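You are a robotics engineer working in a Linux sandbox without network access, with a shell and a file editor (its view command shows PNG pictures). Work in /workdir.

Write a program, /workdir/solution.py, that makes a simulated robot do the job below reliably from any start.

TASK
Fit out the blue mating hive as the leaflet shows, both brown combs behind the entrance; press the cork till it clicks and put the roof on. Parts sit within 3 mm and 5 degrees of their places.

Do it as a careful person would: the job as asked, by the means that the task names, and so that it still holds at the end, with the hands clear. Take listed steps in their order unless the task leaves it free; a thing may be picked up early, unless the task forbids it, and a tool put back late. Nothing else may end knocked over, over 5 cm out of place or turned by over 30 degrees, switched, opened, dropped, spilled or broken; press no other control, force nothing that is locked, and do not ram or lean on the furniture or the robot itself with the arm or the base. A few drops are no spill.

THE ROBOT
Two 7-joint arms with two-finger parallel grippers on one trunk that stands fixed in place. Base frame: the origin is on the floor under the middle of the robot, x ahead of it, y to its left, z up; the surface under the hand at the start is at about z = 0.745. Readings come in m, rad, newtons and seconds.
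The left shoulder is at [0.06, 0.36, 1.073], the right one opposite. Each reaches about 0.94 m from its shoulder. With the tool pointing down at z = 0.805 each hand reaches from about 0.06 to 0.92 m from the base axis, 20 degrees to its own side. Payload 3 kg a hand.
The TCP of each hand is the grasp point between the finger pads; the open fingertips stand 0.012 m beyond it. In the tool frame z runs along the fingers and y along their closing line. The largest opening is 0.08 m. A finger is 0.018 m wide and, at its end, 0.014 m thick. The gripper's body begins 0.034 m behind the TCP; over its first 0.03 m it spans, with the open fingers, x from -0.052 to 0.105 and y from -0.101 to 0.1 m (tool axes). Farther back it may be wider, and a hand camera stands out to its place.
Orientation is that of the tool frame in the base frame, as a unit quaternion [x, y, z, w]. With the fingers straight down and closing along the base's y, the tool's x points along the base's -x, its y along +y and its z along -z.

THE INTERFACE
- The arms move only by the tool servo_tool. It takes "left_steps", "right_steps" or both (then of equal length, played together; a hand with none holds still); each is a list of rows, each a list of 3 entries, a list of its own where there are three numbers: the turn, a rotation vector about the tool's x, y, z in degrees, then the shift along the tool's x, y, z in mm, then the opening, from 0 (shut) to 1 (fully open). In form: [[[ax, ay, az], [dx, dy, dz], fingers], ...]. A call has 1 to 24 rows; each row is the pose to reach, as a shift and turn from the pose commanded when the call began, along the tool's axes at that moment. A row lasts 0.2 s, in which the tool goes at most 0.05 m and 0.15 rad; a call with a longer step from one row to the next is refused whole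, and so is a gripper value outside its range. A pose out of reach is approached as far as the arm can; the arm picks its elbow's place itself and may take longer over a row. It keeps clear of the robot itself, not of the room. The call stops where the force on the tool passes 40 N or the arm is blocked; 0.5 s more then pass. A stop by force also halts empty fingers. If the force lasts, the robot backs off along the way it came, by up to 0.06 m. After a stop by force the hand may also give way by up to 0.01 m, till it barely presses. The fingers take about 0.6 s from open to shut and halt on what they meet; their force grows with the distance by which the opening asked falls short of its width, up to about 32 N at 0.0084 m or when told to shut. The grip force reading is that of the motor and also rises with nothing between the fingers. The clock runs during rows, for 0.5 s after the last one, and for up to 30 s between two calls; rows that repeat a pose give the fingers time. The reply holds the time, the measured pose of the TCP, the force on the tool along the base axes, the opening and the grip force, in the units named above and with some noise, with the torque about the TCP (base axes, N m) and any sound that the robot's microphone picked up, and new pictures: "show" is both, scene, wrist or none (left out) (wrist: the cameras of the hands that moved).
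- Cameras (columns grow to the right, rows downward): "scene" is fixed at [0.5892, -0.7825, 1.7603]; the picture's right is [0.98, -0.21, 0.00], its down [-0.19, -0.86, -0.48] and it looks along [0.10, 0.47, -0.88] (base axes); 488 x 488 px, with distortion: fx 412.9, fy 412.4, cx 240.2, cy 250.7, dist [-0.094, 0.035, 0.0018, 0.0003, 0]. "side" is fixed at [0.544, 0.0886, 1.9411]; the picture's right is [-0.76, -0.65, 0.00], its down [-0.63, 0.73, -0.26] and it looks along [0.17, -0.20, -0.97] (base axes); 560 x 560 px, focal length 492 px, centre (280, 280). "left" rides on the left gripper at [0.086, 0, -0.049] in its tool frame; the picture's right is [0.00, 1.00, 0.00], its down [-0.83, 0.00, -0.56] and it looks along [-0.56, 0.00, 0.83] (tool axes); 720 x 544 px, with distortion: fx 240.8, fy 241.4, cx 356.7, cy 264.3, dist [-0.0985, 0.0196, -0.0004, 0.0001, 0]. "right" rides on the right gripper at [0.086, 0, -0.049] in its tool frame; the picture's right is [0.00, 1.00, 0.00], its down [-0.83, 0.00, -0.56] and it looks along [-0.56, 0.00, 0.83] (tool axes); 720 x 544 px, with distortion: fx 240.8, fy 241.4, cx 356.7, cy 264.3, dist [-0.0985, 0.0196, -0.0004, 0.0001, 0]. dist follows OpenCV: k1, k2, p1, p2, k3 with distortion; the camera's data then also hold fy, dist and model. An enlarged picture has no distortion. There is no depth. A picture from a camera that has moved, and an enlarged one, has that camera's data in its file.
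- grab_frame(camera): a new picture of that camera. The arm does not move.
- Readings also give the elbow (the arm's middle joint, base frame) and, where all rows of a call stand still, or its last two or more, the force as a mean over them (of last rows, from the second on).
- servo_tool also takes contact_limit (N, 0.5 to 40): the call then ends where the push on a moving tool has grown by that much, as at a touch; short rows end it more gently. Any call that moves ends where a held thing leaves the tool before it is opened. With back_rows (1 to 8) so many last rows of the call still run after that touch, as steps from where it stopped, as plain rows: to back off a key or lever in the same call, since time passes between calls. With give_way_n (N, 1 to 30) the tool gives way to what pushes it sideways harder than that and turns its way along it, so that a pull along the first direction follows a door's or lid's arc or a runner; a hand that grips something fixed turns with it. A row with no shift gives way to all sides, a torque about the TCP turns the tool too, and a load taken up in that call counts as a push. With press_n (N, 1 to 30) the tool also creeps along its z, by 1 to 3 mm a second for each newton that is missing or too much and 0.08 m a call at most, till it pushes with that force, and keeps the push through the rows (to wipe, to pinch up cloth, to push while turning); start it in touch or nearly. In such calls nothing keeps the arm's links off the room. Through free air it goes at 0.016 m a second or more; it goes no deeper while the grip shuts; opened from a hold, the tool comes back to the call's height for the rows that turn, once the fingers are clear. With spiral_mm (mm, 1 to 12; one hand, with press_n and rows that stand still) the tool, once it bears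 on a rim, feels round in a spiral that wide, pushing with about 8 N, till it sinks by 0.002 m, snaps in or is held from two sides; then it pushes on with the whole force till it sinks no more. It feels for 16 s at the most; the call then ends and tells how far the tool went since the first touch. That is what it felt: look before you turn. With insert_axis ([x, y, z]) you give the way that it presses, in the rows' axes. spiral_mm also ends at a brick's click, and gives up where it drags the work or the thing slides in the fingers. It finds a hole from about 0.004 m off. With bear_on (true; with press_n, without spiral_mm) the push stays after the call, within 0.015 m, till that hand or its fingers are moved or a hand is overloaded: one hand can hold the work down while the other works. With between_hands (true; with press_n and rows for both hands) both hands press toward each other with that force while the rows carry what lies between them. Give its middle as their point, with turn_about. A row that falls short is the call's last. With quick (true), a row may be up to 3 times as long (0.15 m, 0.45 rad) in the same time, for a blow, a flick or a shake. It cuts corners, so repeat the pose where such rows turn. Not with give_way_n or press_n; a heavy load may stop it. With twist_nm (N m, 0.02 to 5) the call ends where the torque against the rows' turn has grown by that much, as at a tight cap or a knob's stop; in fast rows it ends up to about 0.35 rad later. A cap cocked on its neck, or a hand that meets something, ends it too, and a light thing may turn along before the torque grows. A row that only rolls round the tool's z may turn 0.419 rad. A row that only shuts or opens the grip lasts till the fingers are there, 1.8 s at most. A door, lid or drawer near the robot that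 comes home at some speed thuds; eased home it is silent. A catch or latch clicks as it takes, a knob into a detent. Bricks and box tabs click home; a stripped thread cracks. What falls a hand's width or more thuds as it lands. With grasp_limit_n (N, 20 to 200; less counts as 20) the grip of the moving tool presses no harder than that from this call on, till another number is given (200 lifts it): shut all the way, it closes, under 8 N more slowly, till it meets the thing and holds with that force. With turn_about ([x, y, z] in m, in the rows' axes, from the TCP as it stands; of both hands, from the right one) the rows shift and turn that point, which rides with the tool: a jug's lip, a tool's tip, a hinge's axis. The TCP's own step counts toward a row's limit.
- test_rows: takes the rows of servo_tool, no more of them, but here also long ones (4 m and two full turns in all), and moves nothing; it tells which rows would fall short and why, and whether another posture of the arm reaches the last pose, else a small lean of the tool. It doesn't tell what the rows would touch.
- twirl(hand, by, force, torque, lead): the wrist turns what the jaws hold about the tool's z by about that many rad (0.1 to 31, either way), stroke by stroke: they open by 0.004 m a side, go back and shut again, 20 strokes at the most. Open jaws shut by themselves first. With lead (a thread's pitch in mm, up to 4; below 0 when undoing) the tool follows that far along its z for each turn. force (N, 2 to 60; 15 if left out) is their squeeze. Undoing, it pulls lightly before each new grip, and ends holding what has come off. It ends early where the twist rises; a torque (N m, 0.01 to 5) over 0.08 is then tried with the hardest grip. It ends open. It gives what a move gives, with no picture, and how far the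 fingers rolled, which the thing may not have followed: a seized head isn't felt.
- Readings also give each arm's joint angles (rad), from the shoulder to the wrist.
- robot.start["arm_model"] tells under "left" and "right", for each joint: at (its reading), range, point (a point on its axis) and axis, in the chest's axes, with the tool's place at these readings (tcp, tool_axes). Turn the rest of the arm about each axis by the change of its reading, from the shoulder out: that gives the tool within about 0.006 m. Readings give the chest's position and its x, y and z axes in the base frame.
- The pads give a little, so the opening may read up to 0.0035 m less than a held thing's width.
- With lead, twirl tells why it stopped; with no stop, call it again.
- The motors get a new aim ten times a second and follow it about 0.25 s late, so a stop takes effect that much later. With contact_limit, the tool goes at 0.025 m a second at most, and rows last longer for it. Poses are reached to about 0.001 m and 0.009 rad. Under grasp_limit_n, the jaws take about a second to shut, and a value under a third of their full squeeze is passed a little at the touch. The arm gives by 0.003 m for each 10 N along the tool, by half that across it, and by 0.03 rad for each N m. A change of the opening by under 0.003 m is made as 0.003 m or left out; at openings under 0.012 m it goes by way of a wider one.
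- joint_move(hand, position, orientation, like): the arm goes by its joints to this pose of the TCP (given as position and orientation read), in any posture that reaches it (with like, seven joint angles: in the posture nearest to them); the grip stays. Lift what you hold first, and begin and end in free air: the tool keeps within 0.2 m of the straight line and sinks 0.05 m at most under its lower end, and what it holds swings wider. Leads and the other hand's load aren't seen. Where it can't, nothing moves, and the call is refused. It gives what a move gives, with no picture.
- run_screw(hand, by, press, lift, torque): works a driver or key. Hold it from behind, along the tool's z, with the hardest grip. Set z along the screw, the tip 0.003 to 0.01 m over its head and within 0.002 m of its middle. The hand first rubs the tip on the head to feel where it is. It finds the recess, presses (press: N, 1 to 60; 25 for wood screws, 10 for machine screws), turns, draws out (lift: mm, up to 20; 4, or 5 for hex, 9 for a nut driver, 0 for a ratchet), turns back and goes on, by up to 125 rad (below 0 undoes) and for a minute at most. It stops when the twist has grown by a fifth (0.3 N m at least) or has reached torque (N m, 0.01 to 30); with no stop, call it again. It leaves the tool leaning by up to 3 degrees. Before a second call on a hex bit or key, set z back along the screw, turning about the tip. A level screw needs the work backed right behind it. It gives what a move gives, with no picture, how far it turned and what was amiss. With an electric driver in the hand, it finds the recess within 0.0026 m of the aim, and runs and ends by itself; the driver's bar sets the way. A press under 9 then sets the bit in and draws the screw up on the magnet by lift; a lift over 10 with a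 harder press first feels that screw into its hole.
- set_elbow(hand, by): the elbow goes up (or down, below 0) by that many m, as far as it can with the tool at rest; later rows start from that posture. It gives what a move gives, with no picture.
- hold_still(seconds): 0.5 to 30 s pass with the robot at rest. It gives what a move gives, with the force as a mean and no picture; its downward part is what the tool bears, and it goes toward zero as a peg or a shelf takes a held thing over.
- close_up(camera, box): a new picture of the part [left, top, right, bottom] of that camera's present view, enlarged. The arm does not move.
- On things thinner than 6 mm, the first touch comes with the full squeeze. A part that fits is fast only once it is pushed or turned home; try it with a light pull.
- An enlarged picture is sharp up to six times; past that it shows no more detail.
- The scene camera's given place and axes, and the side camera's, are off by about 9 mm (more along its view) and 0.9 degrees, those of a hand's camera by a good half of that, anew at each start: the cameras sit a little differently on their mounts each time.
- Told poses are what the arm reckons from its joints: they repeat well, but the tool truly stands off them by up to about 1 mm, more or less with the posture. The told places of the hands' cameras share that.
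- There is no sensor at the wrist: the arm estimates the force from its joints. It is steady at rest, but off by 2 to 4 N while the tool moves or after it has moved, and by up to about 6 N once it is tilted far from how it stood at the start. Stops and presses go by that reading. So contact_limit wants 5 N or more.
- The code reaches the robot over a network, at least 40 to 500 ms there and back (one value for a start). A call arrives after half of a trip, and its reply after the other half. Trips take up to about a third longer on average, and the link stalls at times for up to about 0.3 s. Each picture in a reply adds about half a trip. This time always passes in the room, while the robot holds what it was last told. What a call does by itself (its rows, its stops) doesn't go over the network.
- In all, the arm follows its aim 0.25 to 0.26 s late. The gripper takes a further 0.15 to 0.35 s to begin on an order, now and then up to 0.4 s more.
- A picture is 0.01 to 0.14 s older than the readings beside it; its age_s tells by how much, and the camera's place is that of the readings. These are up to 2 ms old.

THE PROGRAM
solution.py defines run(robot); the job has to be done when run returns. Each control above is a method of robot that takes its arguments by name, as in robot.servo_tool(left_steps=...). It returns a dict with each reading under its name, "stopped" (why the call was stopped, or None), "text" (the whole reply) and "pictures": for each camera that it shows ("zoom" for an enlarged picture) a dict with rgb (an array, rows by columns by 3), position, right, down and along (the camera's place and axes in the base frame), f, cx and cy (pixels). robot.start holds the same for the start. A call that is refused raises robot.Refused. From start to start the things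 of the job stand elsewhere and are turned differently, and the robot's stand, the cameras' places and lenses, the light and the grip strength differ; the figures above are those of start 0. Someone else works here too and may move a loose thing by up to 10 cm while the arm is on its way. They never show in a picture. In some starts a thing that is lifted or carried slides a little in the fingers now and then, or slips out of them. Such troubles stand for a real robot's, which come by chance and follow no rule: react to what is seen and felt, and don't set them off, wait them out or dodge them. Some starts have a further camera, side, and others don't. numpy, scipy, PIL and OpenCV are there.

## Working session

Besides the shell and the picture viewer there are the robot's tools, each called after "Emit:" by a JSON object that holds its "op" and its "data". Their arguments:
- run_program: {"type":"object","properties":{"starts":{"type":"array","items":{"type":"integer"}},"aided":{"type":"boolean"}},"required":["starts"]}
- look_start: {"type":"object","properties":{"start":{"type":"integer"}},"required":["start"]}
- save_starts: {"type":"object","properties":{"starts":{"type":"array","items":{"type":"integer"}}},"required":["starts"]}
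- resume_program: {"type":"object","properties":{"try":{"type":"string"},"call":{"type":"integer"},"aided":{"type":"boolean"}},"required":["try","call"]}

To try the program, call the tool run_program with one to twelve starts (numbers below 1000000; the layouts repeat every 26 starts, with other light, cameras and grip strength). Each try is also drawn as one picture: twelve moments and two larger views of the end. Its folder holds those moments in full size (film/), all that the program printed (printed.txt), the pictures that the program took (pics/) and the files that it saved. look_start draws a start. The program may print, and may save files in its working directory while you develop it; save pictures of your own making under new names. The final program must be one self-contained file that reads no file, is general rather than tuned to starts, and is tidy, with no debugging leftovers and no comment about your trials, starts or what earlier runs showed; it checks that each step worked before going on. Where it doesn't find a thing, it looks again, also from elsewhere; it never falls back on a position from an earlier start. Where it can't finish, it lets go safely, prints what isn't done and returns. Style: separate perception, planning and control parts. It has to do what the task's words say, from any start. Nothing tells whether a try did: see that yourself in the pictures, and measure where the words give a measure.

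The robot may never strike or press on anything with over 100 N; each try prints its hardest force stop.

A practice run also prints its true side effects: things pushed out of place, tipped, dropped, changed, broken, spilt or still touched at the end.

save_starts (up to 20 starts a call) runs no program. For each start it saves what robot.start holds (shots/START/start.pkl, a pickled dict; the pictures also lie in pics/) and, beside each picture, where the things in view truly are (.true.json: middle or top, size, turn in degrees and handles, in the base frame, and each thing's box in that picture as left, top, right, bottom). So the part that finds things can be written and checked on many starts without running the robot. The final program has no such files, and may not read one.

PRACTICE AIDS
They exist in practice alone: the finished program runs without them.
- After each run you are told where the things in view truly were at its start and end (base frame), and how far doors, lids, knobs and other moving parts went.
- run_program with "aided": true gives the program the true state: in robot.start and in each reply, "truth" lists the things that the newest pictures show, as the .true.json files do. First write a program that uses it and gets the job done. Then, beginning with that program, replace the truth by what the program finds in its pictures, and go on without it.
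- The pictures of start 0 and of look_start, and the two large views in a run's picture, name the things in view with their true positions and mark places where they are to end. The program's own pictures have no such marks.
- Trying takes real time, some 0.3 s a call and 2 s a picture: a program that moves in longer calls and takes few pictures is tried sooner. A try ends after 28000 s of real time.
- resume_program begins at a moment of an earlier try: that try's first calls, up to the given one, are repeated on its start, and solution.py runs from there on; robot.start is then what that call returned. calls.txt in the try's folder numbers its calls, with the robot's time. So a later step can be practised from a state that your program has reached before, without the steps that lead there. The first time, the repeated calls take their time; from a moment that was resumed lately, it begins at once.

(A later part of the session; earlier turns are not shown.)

```bash
cd /workdir && cat src/h_arm.py src/i_mover.py
```

```text
# ======================================================================================
# Control, part 1: one arm with its gripper and camera
# ======================================================================================

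WIDEST = 80 * MM
MOST_ROWS = 24
PLAIN_POSTURE = [0, 0.6, 0, 1.7, 0, 1.1, 0]
CAMERA_ON_TOOL = pose(rot(EY, -34.155 * DEG) @ rot(EZ, 90 * DEG), (0.08635, 0, -0.0484))


class Setback(Exception):
    """A step went wrong in a way that another try may mend."""


class NotFound(Setback):
    """A search of the whole table came to nothing."""


class Arm:
    def __init__(self, robot, side):
        self.robot, self.side, self.fellow = robot, side, None
        self.chain = Chain(robot.start, side)
        self.lens = robot.start["pictures"][side]
        self.mount = Mount((4 * MM, 4 * MM, 8 * MM), 0.6 * DEG)
        self.clicked = False    # since this was last cleared
        self.wound_up = False
        self.hindered = False   # by the other arm
        self.read(robot.start)
        self.aim, self.opening = self.tool, WIDEST
        self.held = None        # a Body in the tool's frame
        self.grasp = None
        self.source = None      # the pose that the held thing was taken from

    def read(self, reply):
        turn = Rotation.from_quat(reply[self.side + "_orientation"]).as_matrix()
        self.tool = pose(turn, reply[self.side + "_position"])
        self.width = reply[self.side + "_width"]
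        self.force = np.array(reply[self.side + "_ft_force"])
        self.joints = np.array(reply[self.side + "_joint angles"])
        self.clicked |= "snap" in reply["text"] or "click" in reply["text"]
        self.reply = reply

    @property
    def load(self):
        return self.held.at(self.tool @ self.held.pose) if self.held else None

    @property
    def blind(self):
        return self.held is not None and KINDS[self.held.name].lid

    @property
    def parts(self):
        return [Body("gripper", gripper_solid(self.width), self.tool), *filter(None, [self.load])]

    @property
    def holding(self):
        """Whether the jaws stand as far apart as the thing between them is wide."""
        return self.held is not None and abs(self.width - self.grasp.width) < min(
            self.grasp.slack, 0.75 * self.grasp.width)

    @property
    def arrived(self):
        return distance(self.tool, self.aim) < 8 * MM and angle_between(self.tool, self.aim) < 4 * DEG

    def play(self, poses, **options):
        """Lead the tool through these poses; tells whether it was stopped on the way."""
        for first in range(0, len(poses), MOST_ROWS):
            part, back = poses[first:first + MOST_ROWS], inverse(self.aim)
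            rows = [[(rotvec(back @ step) / DEG).tolist(), ((back @ step)[:3, 3] / MM).tolist(),
                     float(self.opening / WIDEST)] for step in part]
            try:
                self.read(self.robot.servo_tool(**{self.side + "_steps": rows}, **options))
            except self.robot.Refused as refusal:
                raise Setback(f"the {self.side} arm refused a move: {refusal}") from refusal
            self.aim, text = part[-1], self.reply["text"]
            if self.reply["stopped"] or not self.arrived:
                self.wound_up |= "at its end" in text
                self.hindered |= "the other arm" in text
                self.chain.girth += 20 * MM * ("forearm on something" in text)
                self.aim = self.tool
                if "on the row's line" in text:
                    self.aim_here(min(part, key=lambda step: distance(step, self.tool)))
                elif "the measured one" in text:
                    self.fellow.read(self.reply)
                    self.fellow.aim = self.fellow.tool
                return True
        return False

    def aim_here(self, turn):
        """Take the tool's place for the commanded one."""
        self.aim = pose(turn[:3, :3], self.tool[:3, 3])

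    def move(self, poses):
        """A move through free air."""
        if self.play(poses):
            raise Setback(f"the {self.side} arm did not get there: {self.reply['stopped'] or 'out of reach'}")

    def feel(self, poses, limit=8):
        """A slow move that ends at a touch; tells whether there was one."""
        return self.play(poses, contact_limit=limit)

    def bear_down(self, poses, force):
        """Lead the tool through these poses while it presses downward."""
        self.play(poses, press_n=force, insert_axis=(-EZ @ self.aim[:3, :3]).tolist())
        self.aim_here(poses[-1])

    def ease_off(self):
        """Come up from pressing, and take the place that the tool then springs back to as its aim."""
        rows = creep(self.aim, moved(self.aim, EZ * 30 * MM), 6 * MM)
        self.play(rows + rows[-1:] * 3)
        self.aim_here(rows[-1])

    def set_fingers(self, opening, **options):
        self.opening = float(np.clip(opening, 0, WIDEST))
        self.play([self.aim], **options)

    @property
    def contorted(self):
        """Whether the arm has run against a joint's end, or has its shoulder or forearm turned so that it may."""
        return self.wound_up or (abs(self.joints[0]) > 1.7 and self.joints[1] < 0) or abs(self.joints[4]) > 2.2

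    def unwind(self, tool):
        """Go by the joints to the plainest posture that has the tool at this pose."""
        try:
            self.read(self.robot.joint_move(hand=self.side, position=tool[:3, 3].tolist(), like=PLAIN_POSTURE,
                                            orientation=Rotation.from_matrix(tool[:3, :3]).as_quat().tolist()))
        except self.robot.Refused:
            return
        self.aim, self.wound_up = self.tool if self.reply["stopped"] else tool, False

    def aim_for(self, tool):
        """The pose to ask for, near the present one, so that the tool comes to rest at this one."""
        return tool @ inverse(self.tool) @ self.aim

    def look(self, points=None, margin=12 * MM):
        """An enlarged picture around these points, or of all that lies above the fingers."""
        size = np.array(self.lens["rgb"].shape[1::-1])
        low, high = size * (0.16, 0), size * (0.84, 0.68)
        if points is not None:
            local = apply(inverse(self.tool @ CAMERA_ON_TOOL @ self.mount.correction), points)
            flat = capped(local[:, :2] / np.maximum(local[:, 2:], 0.01), 1.6)
            radius = (flat ** 2).sum(1, keepdims=True)
            bend = self.lens.get("dist", (0, 0))
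            pixels = self.lens["f"] * flat * (1 + bend[0] * radius + bend[1] * radius ** 2)
            pixels += (self.lens["cx"], self.lens["cy"])
            rim = self.lens["f"] * margin / max(np.median(local[:, 2]), 0.05)
            low, high = np.clip(pixels.min(0) - rim, 0, size), np.clip(pixels.max(0) + rim, 0, size)
        half = np.maximum((high - low) / 2, size / 12)
        middle = np.clip((low + high) / 2, half, size - half)
        corners = [int(value) for value in (*(middle - half), *(middle + half))]
        view = View(self.robot.close_up(camera=self.side, box=corners)["pictures"]["zoom"], self.mount)
        self.tool = view.told @ inverse(CAMERA_ON_TOOL)
        view.robot_parts = self.parts
        if distance(self.tool, self.aim) > 2.5 * MM:
            self.aim_here(self.aim)
        return view
# ======================================================================================
# Control, part 2: moving about, and taking the pictures that perception needs
# ======================================================================================

SURVEY_SPOTS = {"left": ((0.85, 0.28), (0.74, 0.05)), "right": ((0.74, -0.15), (0.85, -0.4), (0.74, -0.6))}
SURVEY_ORDER = ("hive", "frame board", "feeder", "fondant", "gate", "cell holder", "cork", "excluder",
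                "yellow frame 1", "yellow frame 2", "yellow frame 3", "brown comb 1", "brown comb 2",
                "roof", "inner cover", "roof board")
MOST_DECOYS = 2     # spots of one overview that get a close look
FARTHEST = 1.0      # m from a shoulder


class Mover:
    """Takes one arm at a time over the table; the other one waits at its side."""

    def __init__(self, robot, world):
        self.world = world
        self.arms = left, right = Arm(robot, "left"), Arm(robot, "right")
        left.fellow, right.fellow = right, left

    def over(self, arm, tool):
        return at_least(tool, safe_level(arm, [tool], self.world.ceiling))

    def rise(self, arm):
        goal = self.over(arm, arm.aim)
        if distance(arm.aim, goal) > 1 * MM:
            arm.move(line(arm.aim, goal))

    def fly(self, arm, goal):
        way = arm.chain.sweep(arm.aim, goal)
        level = safe_level(arm, [way(share) for share in np.linspace(0, 1, 9)], self.world.ceiling)
        stops = [arm.aim, at_least(arm.aim, level), at_least(goal, level), goal]
        stretches = [(start, end) for start, end in zip(stops, stops[1:]) if not np.allclose(start, end, atol=1e-4)]
        ways = [arm.chain.sweep(*stretch) for stretch in stretches]
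        if arm.held:
            ways = [bent_inward(self.world, arm.chain, way) for way in ways]
        arm.move([row for way in ways for row in eased(way, 0.6 if arm.held else 1)])

    def park(self, arm):
        if arm.contorted:
            swing = 2 * arm.held.solid.radius if arm.held else 0
            arm.play(line(arm.aim, at_least(arm.aim, self.world.ceiling + max(swing + 0.09, 0.21))))
            arm.unwind(at_least(parking_pose(arm), arm.aim[2, 3]))
        if distance(arm.aim, parking_pose(arm)) > 10 * MM:
            self.fly(arm, parking_pose(arm))

    def travel(self, arm, goal):
        """To this pose, or to above it where it lies among the things."""
        for _ in range(2):
            if arm.hindered or in_the_way(arm.fellow, arm.aim, goal):
                arm.hindered = False
                self.park(arm.fellow)
            if arm.contorted:
                self.park(arm)
            self.fly(arm, self.over(arm, goal))
            if arm.held or not arm.contorted:
                break

    def lower(self, arm, goal):
        """Across to above this pose, then down to it."""
        self.grope(arm, [at_least(goal, arm.aim[2, 3]), goal], 5 * MM)

    def grope(self, arm, stops, stride):
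        """Through these poses by feel."""
        if arm.feel([row for start, end in zip([arm.aim, *stops], stops) for row in creep(start, end, stride)]):
            raise Setback(f"the {arm.side} hand touched something on its way down")

    def nearest(self, point):
        """The arm to look at a point with."""
        return min(self.arms, key=lambda arm: (arm.blind, arm.chain.span(point)))


class Scout:
    """Looks for things with the hand cameras."""

    def __init__(self, mover):
        self.mover, self.world = mover, mover.world

    def snap(self, arm, target, heading, height, points=None, margin=12 * MM, **wishes):
        """A list with one view of the target, or with none if the arm can't get one."""
        tool = viewpoint(arm, target, heading, height, self.world.ceiling, **wishes)
        if tool is None:
            return []
        self.mover.travel(arm, tool)
        return [arm.look(points, margin)]

    def overview(self, heading=0.0):
        """Views of the whole table."""
        return [view for arm in self.mover.arms for spot in SURVEY_SPOTS[arm.side]
                for view in self.snap(arm.fellow if arm.blind else arm, np.r_[spot, TABLE], heading, 0.36)]

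    def circle(self, arm, body, turns, height, margin=12 * MM, slant=0.4):
        """Views of a thing from several sides."""
        top = np.r_[body.middle[:2], body.corners[:, 2].max()]
        relief = Relief(self.world.without(body.name, *self.world.riders(body.name)))
        return [view for turn in turns for view in self.snap(
            arm, top, arm.chain.bearing(top) + turn * DEG, height, body.corners, margin, relief=relief, slant=slant)]

    def calibrate(self, arm, far_views):
        """Learn how the camera sits on the hand, from the hive seen from three sides; tells whether it worked."""
        views = self.circle(arm, self.world["hive"], (-65, 0, 65), 0.18)
        hive = fit_mount(arm.mount, self.world["hive"], views, [view for view in far_views if view.mount is arm.mount])
        if hive:
            self.world.put("hive", hive.pose)
        return hive is not None

    def survey(self):
        """Find the hive, set up both cameras on it, and note where everything else is."""
        waiting, views = self.mover.arms[::-1], []
        for heading in (0, 0, 70 * DEG, -70 * DEG):
            views = self.overview(heading)
            hive = recognise("hive", views, ())
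            if hive and hive.support > FAIR_SUPPORT / 2:
                self.world.put("hive", hive.body.pose)
                waiting = list(itertools.dropwhile(lambda arm: self.calibrate(arm, views), waiting))
                if not waiting and distance(hive.body.pose, self.world["hive"].pose) < 25 * MM:
                    break
        if waiting:
            raise Setback("the hive was not found")
        for name in SURVEY_ORDER[1:]:
            locate(self.world, name, views)
        self.world.mark_table()

    def inspect(self, name):
        """A close look from several sides at a thing that is roughly known; tells whether it is there."""
        body = self.world[name]
        arm, views = self.mover.nearest(body.middle), []
        if min(each.chain.span(body.middle) for each in self.mover.arms) > FARTHEST:
            return False
        for turns, margin, slant in (((-45, 45), 40, 0.4), ((-120, 0, 120), 40, 0.95), ((-90, 90, 170), 110, 0.4)):
            views += self.circle(arm, self.world[name], turns, 0.11 + body.solid.radius * 0.6, margin * MM, slant)
            support = locate(self.world, name, views)
            if support > 0.45 and (len(views) > 2 or tilt_of(self.world[name].pose) < 15 * DEG):
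                break
        return support > 0

    def check_sightings(self, name, views):
        """Go and look where the views seem to show a thing, the likeliest spot first; tells whether it is found."""
        decoys = []
        while len(decoys) < MOST_DECOYS and locate(self.world, name, views, 0.6, decoys):
            body = self.world[name]
            if self.inspect(name):
                return True
            decoys.append(replace(body, name="decoy"))
        return False

    def find(self, name):
        """Look for a thing where it was last, then all over the table from one side after another."""
        found = name in self.world.bodies and self.inspect(name)
        for heading in (0, 70 * DEG, -70 * DEG):
            if not found:
                views = self.overview(heading)
                for other in SURVEY_ORDER:
                    if other != name and other in self.world.bodies and other not in self.world.bases:
                        follow(self.world, other, views)
                found = self.check_sightings(name, views)
        if not found:
            raise NotFound(f"the {name} was not found")
        self.world.unsure.discard(name)

    def confirm(self, name, views):
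        if not follow_base(self.world, name, views):
            self.lose(self.world.root(name))

    def lose(self, *names):
        self.world.unsure.update(names)
        raise Setback(f"the {names[0]} is not where it was")

    def measure(self, arm, name):
        """Make a thing's pose exact, as this arm reckons it."""
        self.confirm(name, self.circle(arm, self.world[name], (-35, 35), 0.17))

    def sight(self, arm, name):
        """Check from where the arm stands that a thing hasn't moved."""
        if not follow(self.world, name, [arm.look(self.world[name].corners, 30 * MM)]):
            self.lose(name, self.world.root(name))

    def check_seat(self, arm, name, where):
        """Look at a part that was let go at a place, in doubt also from two sides, and note whether it sits there."""
        world, body = self.world, self.world[name]
        views = [arm.look(body.corners, 30 * MM)]
        world.unsure.discard(name)
        if not sits(world, name, where, views, 0.5):
            views += self.circle(arm, body, (-45, 45), 0.1 + 0.4 * body.solid.radius, 30 * MM)
            if not sits(world, name, where, views, FAIR_SUPPORT):
                world.unsure.add(name)

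    def side_view(self, arm, root):
        """A list with a view, by the idle arm, of the part in this arm's hand and the thing below it; or with none."""
        other, load = arm.fellow, arm.load
        if not watches(other.aim, load.middle):
            tool = watching_pose(other, load.middle, arm.tool[:3, 1], self.world.ceiling)
            if tool is None:
                return []
            self.mover.fly(other, tool)
        view = other.look(np.vstack([load.corners, self.world[root].corners]), 5 * MM)
        view.robot_parts += arm.parts
        if pin(view, self.world[root], self.world.without(root)):
            return [view]
        return self.lose(root) if arm.blind else []

    def take_aim(self, arm, where):
        """Measure where the base stands and how the part, now above its seat, sits in the fingers."""
        world, load = self.world, arm.load
        views = [arm.look(np.vstack([load.corners, load.at(world.goal(where)).corners]), 20 * MM)]
        if where.base:
            if not arm.blind:
                self.confirm(where.base, views)
            views += self.side_view(arm, world.root(where.base))
        found = fit_load(arm.load, arm.tool, views, world.without())
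        if found.expected_worth > LEAST_WORTH and found.assent < 0.7 * FAIR_SUPPORT:
            raise Setback(f"the {load.name} does not show in the fingers as it was taken")
        arm.held = load.at(inverse(arm.tool) @ found.body.pose)
```

```bash
cd /workdir && cat src/j_skills.py src/k_job.py
```

```text
# ======================================================================================
# Control, part 3: picking, inserting, pressing and dragging
# ======================================================================================

SIDESTEPS = np.array([(0, 0, 0), (0, 0, 0), (0.8, 0.8, 0), (-0.8, -0.8, 0), (0.8, -0.8, 0), (-0.8, 0.8, 0)]) * MM
PUSHES = (20, 30)   # N


class Hands:
    def __init__(self, scout):
        self.scout, self.mover, self.world = scout, scout.mover, scout.world

    def grip(self, arm, name, start, grasp):
        """Shut the jaws on a thing; start is the twin of its pose that the grasp refers to."""
        world = self.world
        hold = inverse(world[name].pose) @ start @ grasp.hold
        arm.opening = grasp.opening
        self.mover.travel(arm, start @ grasp.hold @ shift(z=-grasp.standoff))
        self.scout.sight(arm, name)
        world.unsure.add(name)
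        self.mover.lower(arm, arm.aim_for(world[name].pose @ hold) @ shift(z=-grasp.standoff))
        self.scout.sight(arm, name)
        tool = arm.aim_for(world[name].pose @ hold)
        try:
            self.mover.grope(arm, [tool @ shift(z=-grasp.standoff), tool], 3.5 * MM)
        except Setback:
            arm.set_fingers(grasp.opening + 6 * MM)     # frees whatever is wedged between them
            raise
        arm.set_fingers(0, grasp_limit_n=min(KINDS[name].squeeze, grasp.squeeze))
        arm.held, arm.grasp = body_of(name, inverse(grasp.hold)), grasp
        if not arm.holding:
            self.let_go(arm)
            raise Setback(f"the jaws missed the {name}")
        arm.source = arm.load.pose
        world.unsure.discard(name)

    def let_go(self, arm):
        arm.held = None
        arm.set_fingers(max(arm.grasp.opening, arm.width + 4 * MM))
        back = arm.aim @ shift(z=-STANDOFF)
        arm.move(creep(arm.aim, back, 8 * MM) + line(back, self.mover.over(arm, moved(back, EZ * 45 * MM))))

    def pick(self, name, leg):
        arm = leg.arm
        self.grip(arm, name, leg.start, leg.grasp)
        self.world.take(name)
        loose = moved(arm.aim, EZ * 20 * MM)
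        arm.move(creep(arm.aim, loose, 5 * MM) + line(loose, self.mover.over(arm, loose)))

    def slide(self, name, leg):
        """Take a thing by its wall and slide it over the table to the leg's place."""
        arm, world = leg.arm, self.world
        self.grip(arm, name, leg.start, leg.grasp)
        hold = inverse(world[name].pose) @ arm.aim
        try:
            arm.feel([at @ hold for at in creep(world[name].pose, leg.where.seat, 5 * MM)], 20)
        finally:
            world.put(name, arm.tool @ inverse(hold))
            world.unsure.add(name)
            self.let_go(arm)

    def draw_out(self, name, leg):
        """Take a part out of a tight spot and set it down in the open."""
        arm = leg.arm
        self.grip(arm, name, leg.start, leg.grasp)
        self.world.take(name)
        arm.feel(creep(arm.aim, arm.aim @ shift(z=-leg.grasp.standoff), 4 * MM), 12)
        if not arm.holding:
            raise Setback(f"the {name} slipped from the fingers")
        self.put_aside(arm)

    def put_aside(self, arm):
        """Set the part in the hand down on a roomy spot of the table."""
        name = arm.held.name
        tool = plan_setting_down(Planner(self.world, self.mover.arms, name, LEAFLET[name]), arm)
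        self.mover.travel(arm, tool)
        arm.feel(creep(arm.aim, tool, 4 * MM))
        self.world.put(name, arm.load.pose)
        self.world.unsure.add(name)
        self.let_go(arm)

    def tool_for(self, arm, where, height):
        """The tool's pose that has the part this far above its seat."""
        return moved(self.world.goal(where) @ inverse(arm.held.pose), EZ * height)

    def line_up(self, arm, where, height):
        """Bring the part to this height above its seat, and measure there how the two stand."""
        goal = self.tool_for(arm, where, height)
        if where.base:
            goal = moved(goal, self.world[where.base].pose[:3, :3] @ where.wide)
        if distance(goal, arm.aim) > 0.2 * MM:
            self.mover.lower(arm, goal)
        self.scout.take_aim(arm, where)

    def release_height(self, arm, where):
        """How far above the seat the fingers have room to open."""
        relief = Relief(self.world.without())
        rise = float(relief.gripper_rise(self.tool_for(arm, where, 0)[None], arm.grasp.opening, 1)[0])
        if rise > where.drop + 3 * MM:
            raise Setback(f"the {arm.held.name} has shifted in the fingers")
        return rise + 1 * MM if rise > 1 * MM else max(rise, 0.4 * MM)

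    def deliver(self, leg):
        """Carry the part in the hand to the leg's place, put it in and let go."""
        arm, where, name = leg.arm, leg.where, leg.arm.held.name
        self.mover.travel(arm, self.tool_for(arm, where, where.entry + 20 * MM))
        clear = HIVE_TOP + 12 * MM - body_of(name, self.world.goal(where)).corners[:, 2].min()
        if clear > where.entry + 25 * MM:
            self.line_up(arm, where, clear)
        for sidestep in SIDESTEPS:
            self.line_up(arm, where, max(where.entry, self.release_height(arm, where)) + 6 * MM)
            if self.insert(arm, where, sidestep):
                self.world.put(name, self.world.goal(where))
                self.let_go(arm)
                return
        if where.base:
            self.world.unsure.add(self.world.root(where.base))
        raise Setback(f"the {name} did not go in")

    def insert(self, arm, where, sidestep):
        """One straight way down to the seat; tells whether the part got there or fell, and draws it back if not."""
        rise = self.release_height(arm, where)
        heights = np.unique(np.maximum([where.entry + 4 * MM, where.entry - 6 * MM, rise + 4 * MM, rise], rise))[::-1]
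        stops = [moved(arm.aim_for(self.tool_for(arm, where, height)), sidestep) for height in heights]
        arm.move(creep(arm.aim, stops[0], 2 * MM) + stops[:1])
        rows = []
        for start, end in zip(stops, stops[1:]):
            rows += creep(start, end, 1.5 * MM if start is stops[0] or end is stops[-1] else 5 * MM)
        arm.feel(rows)
        if not arm.holding or arm.tool[2, 3] - self.tool_for(arm, where, rise)[2, 3] < (2.5 if where.base else 8) * MM:
            return True
        arm.move(creep(arm.aim, at_least(arm.aim, stops[0][2, 3] + 2 * MM), 4 * MM))
        return False

    def touch(self, arm, tool, name):
        """Set the shut fingertips on a thing, as at this pose; tells whether they met it."""
        arm.opening, hold = 0, inverse(self.world[name].pose) @ tool
        self.mover.travel(arm, tool)
        self.scout.sight(arm, self.world.root(name))
        tool = pose(tool[:3, :3], (self.world[name].pose @ hold)[:3, 3])
        self.mover.lower(arm, moved(tool, EZ * 6 * MM))
        return arm.feel(creep(arm.aim, moved(tool, -EZ * 11 * MM), 1.2 * MM), 6)

    def press(self, name):
        """Press a part down into its seat with the shut fingertips."""
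        body = self.world[name]
        top = np.r_[body.middle[:2], body.corners[:, 2].max()]
        arm, tool = fingertip_pose(self.mover.arms, Relief(self.world.without()), top)
        if self.touch(arm, tool, name):
            for force in PUSHES:
                if not arm.clicked:
                    arm.bear_down([arm.aim] * 6, force)
            if not arm.clicked:
                arm.feel(creep(arm.aim, moved(arm.aim, -EZ * 6 * MM), 0.4 * MM), 8)
            arm.ease_off()
        self.mover.rise(arm)

    def stroke(self, arm, tool, name, way, force):
        """Draw a thing along this way with the shut fingertips pressed on its top, as at this pose."""
        if self.touch(arm, tool, name):
            self.world.unsure.add(name)
            for share in (0, 0.5, 0.5) if norm(way) > 20 * MM else (0, 1):
                rows = creep(arm.aim, moved(arm.aim, share * way), min(norm(way) / 5, 3 * MM))
                arm.bear_down(rows + rows[-1:] * 2, force)
            self.world.put(name, moved(self.world[name].pose, way))
            arm.ease_off()
        self.mover.rise(arm)

    def drag(self, name):
        """Draw a thing to a handier place; tells whether a hand can get at it to do so."""
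        plan = plan_drag(self.world, self.mover.arms, name)
        if plan:
            arm, tool, way = plan
            self.stroke(arm, tool, name, way, 8)
            self.world.unsure.add(name)
        return plan is not None

    def shove(self, name, shove):
        """Push a thing along the table with the side of the fingers."""
        arm, start = shove.arm, shove.tool @ shift(z=-DRAW)
        arm.opening = shove.opening
        self.mover.travel(arm, start)
        self.scout.sight(arm, name)
        self.world.unsure.add(name)
        self.mover.lower(arm, arm.aim_for(start))
        self.mover.grope(arm, [arm.aim_for(shove.tool)], 3.5 * MM)
        arm.feel(creep(arm.aim, moved(arm.aim, shove.way), 3 * MM))
        self.world.put(name, moved(self.world[name].pose, (arm.tool - shove.tool)[:3, 3] * (1, 1, 0)))
        free = moved(arm.aim, -3 * MM * unit(shove.way))
        arm.move([free] + creep(free, free @ shift(z=-DRAW), 8 * MM))
        self.mover.rise(arm)

    def centre(self, name):
        """Slide a part toward the middle of its seat."""
        spot, way = plan_centring(self.world, name)
        arm, tool = fingertip_pose(self.mover.arms, Relief(self.world.without()), spot + way / 2)
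        self.stroke(arm, moved(tool, -way / 2), name, way, 5)
        self.scout.check_seat(arm, name, LEAFLET[name])
# ======================================================================================
# The job: the leaflet's steps, each one checked
# ======================================================================================

MOST_TRIES = 16
MOST_SEARCHES = 2
MOST_NUDGES = 4


class Job:
    def __init__(self, robot):
        self.world = World()
        self.mover = Mover(robot, self.world)
        self.scout = Scout(self.mover)
        self.hands = Hands(self.scout)
        self.done = []
        self.failed = []        # grasps that came to nothing
        self.fumbles = 0        # setbacks with the present grip
        self.nudges = 0

    @property
    def loaded_arm(self):
        return next((arm for arm in self.mover.arms if arm.held), None)

    def refresh(self, name):
        """Find again whatever may have moved, and the part that is needed next."""
        world = self.world
        if name not in world.bodies and not self.loaded_arm:
            world.unsure.add(name)
        for other in SURVEY_ORDER:
            if other in world.unsure:
                self.scout.find(other)

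    def make_room(self):
        """Slide the hive to where the arms can do the rest of the job better; tells whether there is such a place."""
        leg = plan_hive_move(self.world, self.mover.arms, self.failed)
        if leg:
            self.failed.append(leg.grasp)
            self.hands.slide("hive", leg)
        return leg is not None

    def dig_out(self, name):
        """Draw, drag or push a part out of a tight spot, or lift away what hems it in; tells whether it can."""
        world, arms = self.world, self.mover.arms
        leg = plan_drawing_out(world, arms, name, self.failed)
        doubtful = leg is None or leg.cost > SURE_DRAW
        if doubtful and KINDS[name].solid.radius > 45 * MM and self.hands.drag(name):
            return True
        if doubtful and (shove := plan_shove(world, arms, name, self.failed)):
            self.failed.append(Grasp(inverse(world[name].pose) @ shove.tool, 0, 0))
            self.hands.shove(name, shove)
        elif doubtful and (clearing := plan_clearing(world, arms, name, self.failed)):
            self.hands.pick(*clearing)
            self.hands.put_aside(clearing[1].arm)
        elif leg:
            self.failed.append(leg.grasp)
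            self.hands.draw_out(name, leg)
        else:
            return False
        return True

    def unblock(self, name, planner):
        """Move a part that no grasp can take to its place, or else the hive."""
        world = self.world
        loose = name not in world.bases and not KINDS[name].lid and np.isfinite(planner.endings.min())
        far = way_into_reach(self.mover.arms, world[name])[1].any()
        if (loose and self.dig_out(name)) or (far and self.hands.drag(name)):
            return
        if world.near_its_place(name):
            self.hands.press(name)
            world.unsure.add(name)
        elif not (self.make_room() or self.hands.drag(name)):
            world.unsure.add(name)
            raise Setback("no hand can get at it")

    def carry(self, name):
        """Bring a part one leg nearer to its place."""
        planner, arm = Planner(self.world, self.mover.arms, name, LEAFLET[name]), self.loaded_arm
        if arm and (arm.held.name != name or (self.fumbles >= 2 and KINDS[name].rests)):
            return self.hands.put_aside(arm)
        leg = planner.from_hand(arm) if arm else planner.from_table(self.failed)
        if leg is None:
            return self.hands.put_aside(arm) if arm else self.unblock(name, planner)
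        if not arm:
            if KINDS[name].lid:
                self.scout.measure(leg.arm, "hive")
            self.failed.append(leg.grasp)
            self.fumbles = 0
            self.hands.pick(name, leg)
        self.hands.deliver(leg)
        self.failed.clear()
        if leg.where.base:
            self.scout.check_seat(leg.arm, name, leg.where)
        else:
            self.world.unsure.add(name)

    def recover(self):
        """After a setback: note a part that was lost, and draw the hands up."""
        for arm in self.mover.arms:
            if arm.held and not arm.holding:
                self.world.put(arm.held.name, set_down(arm.held.solid, arm.load.pose, TABLE + BOARD))
                self.world.unsure.add(arm.held.name)
                arm.held = None
            self.fumbles += arm.held is not None
            with contextlib.suppress(Setback):
                self.mover.rise(arm)

    def is_seated(self, name):
        return self.world.bases.get(name) == LEAFLET[name].base and name not in self.world.unsure

    def is_done(self, name):
        if not self.is_seated(name):
            return False
        if LEAFLET[name].roomy:
            return self.nudges >= MOST_NUDGES or plan_centring(self.world, name) is None
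        return name != "cork" or any(arm.clicked for arm in self.mover.arms)

    def bring_home(self, name):
        """Centre a seated part that has play, or press it in."""
        if LEAFLET[name].roomy:
            self.nudges += 1
            self.hands.centre(name)
        else:
            self.hands.press(name)

    def step(self, name):
        """Tells whether the part came to sit in its place."""
        if name in self.world.bodies and name not in self.world.bases and tilt_of(self.world[name].pose) > 15 * DEG:
            self.world.unsure.add(name)
        for arm in self.mover.arms:
            arm.clicked = False
        searches = 0
        for _ in range(MOST_TRIES):
            try:
                self.refresh(name)
                if not self.is_seated(name):
                    self.carry(name)
                elif not self.is_done(name):
                    self.bring_home(name)
            except Setback as setback:
                print(f"{name}: {setback}")
                searches += isinstance(setback, NotFound)
                self.recover()
            if self.is_done(name) or searches >= MOST_SEARCHES:
                break
        return self.is_done(name)

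    def prepare(self):
        """See to it that the hive stands well."""
        for _ in range(MOST_TRIES):
            try:
                self.refresh("hive")
                self.make_room()
                return
            except Setback as setback:
                print(f"hive: {setback}")
                self.recover()

    def run(self):
        self.scout.survey()
        self.prepare()
        for name in LEAFLET:
            if not self.step(name):
                break
            self.done.append(name)

    def finish(self):
        for arm in self.mover.arms:
            try:
                if arm.held:
                    self.hands.put_aside(arm)
                self.mover.park(arm)
            except Setback as setback:
                print(setback)
        missing = [name for name in LEAFLET if name not in self.done]
        print("Not done: " + ", ".join(missing) if missing else "The hive is fitted out.")


def run(robot):
    job = Job(robot)
    try:
        job.run()
    except Setback as setback:
        print(f"Stopped: {setback}")
    job.finish()
```

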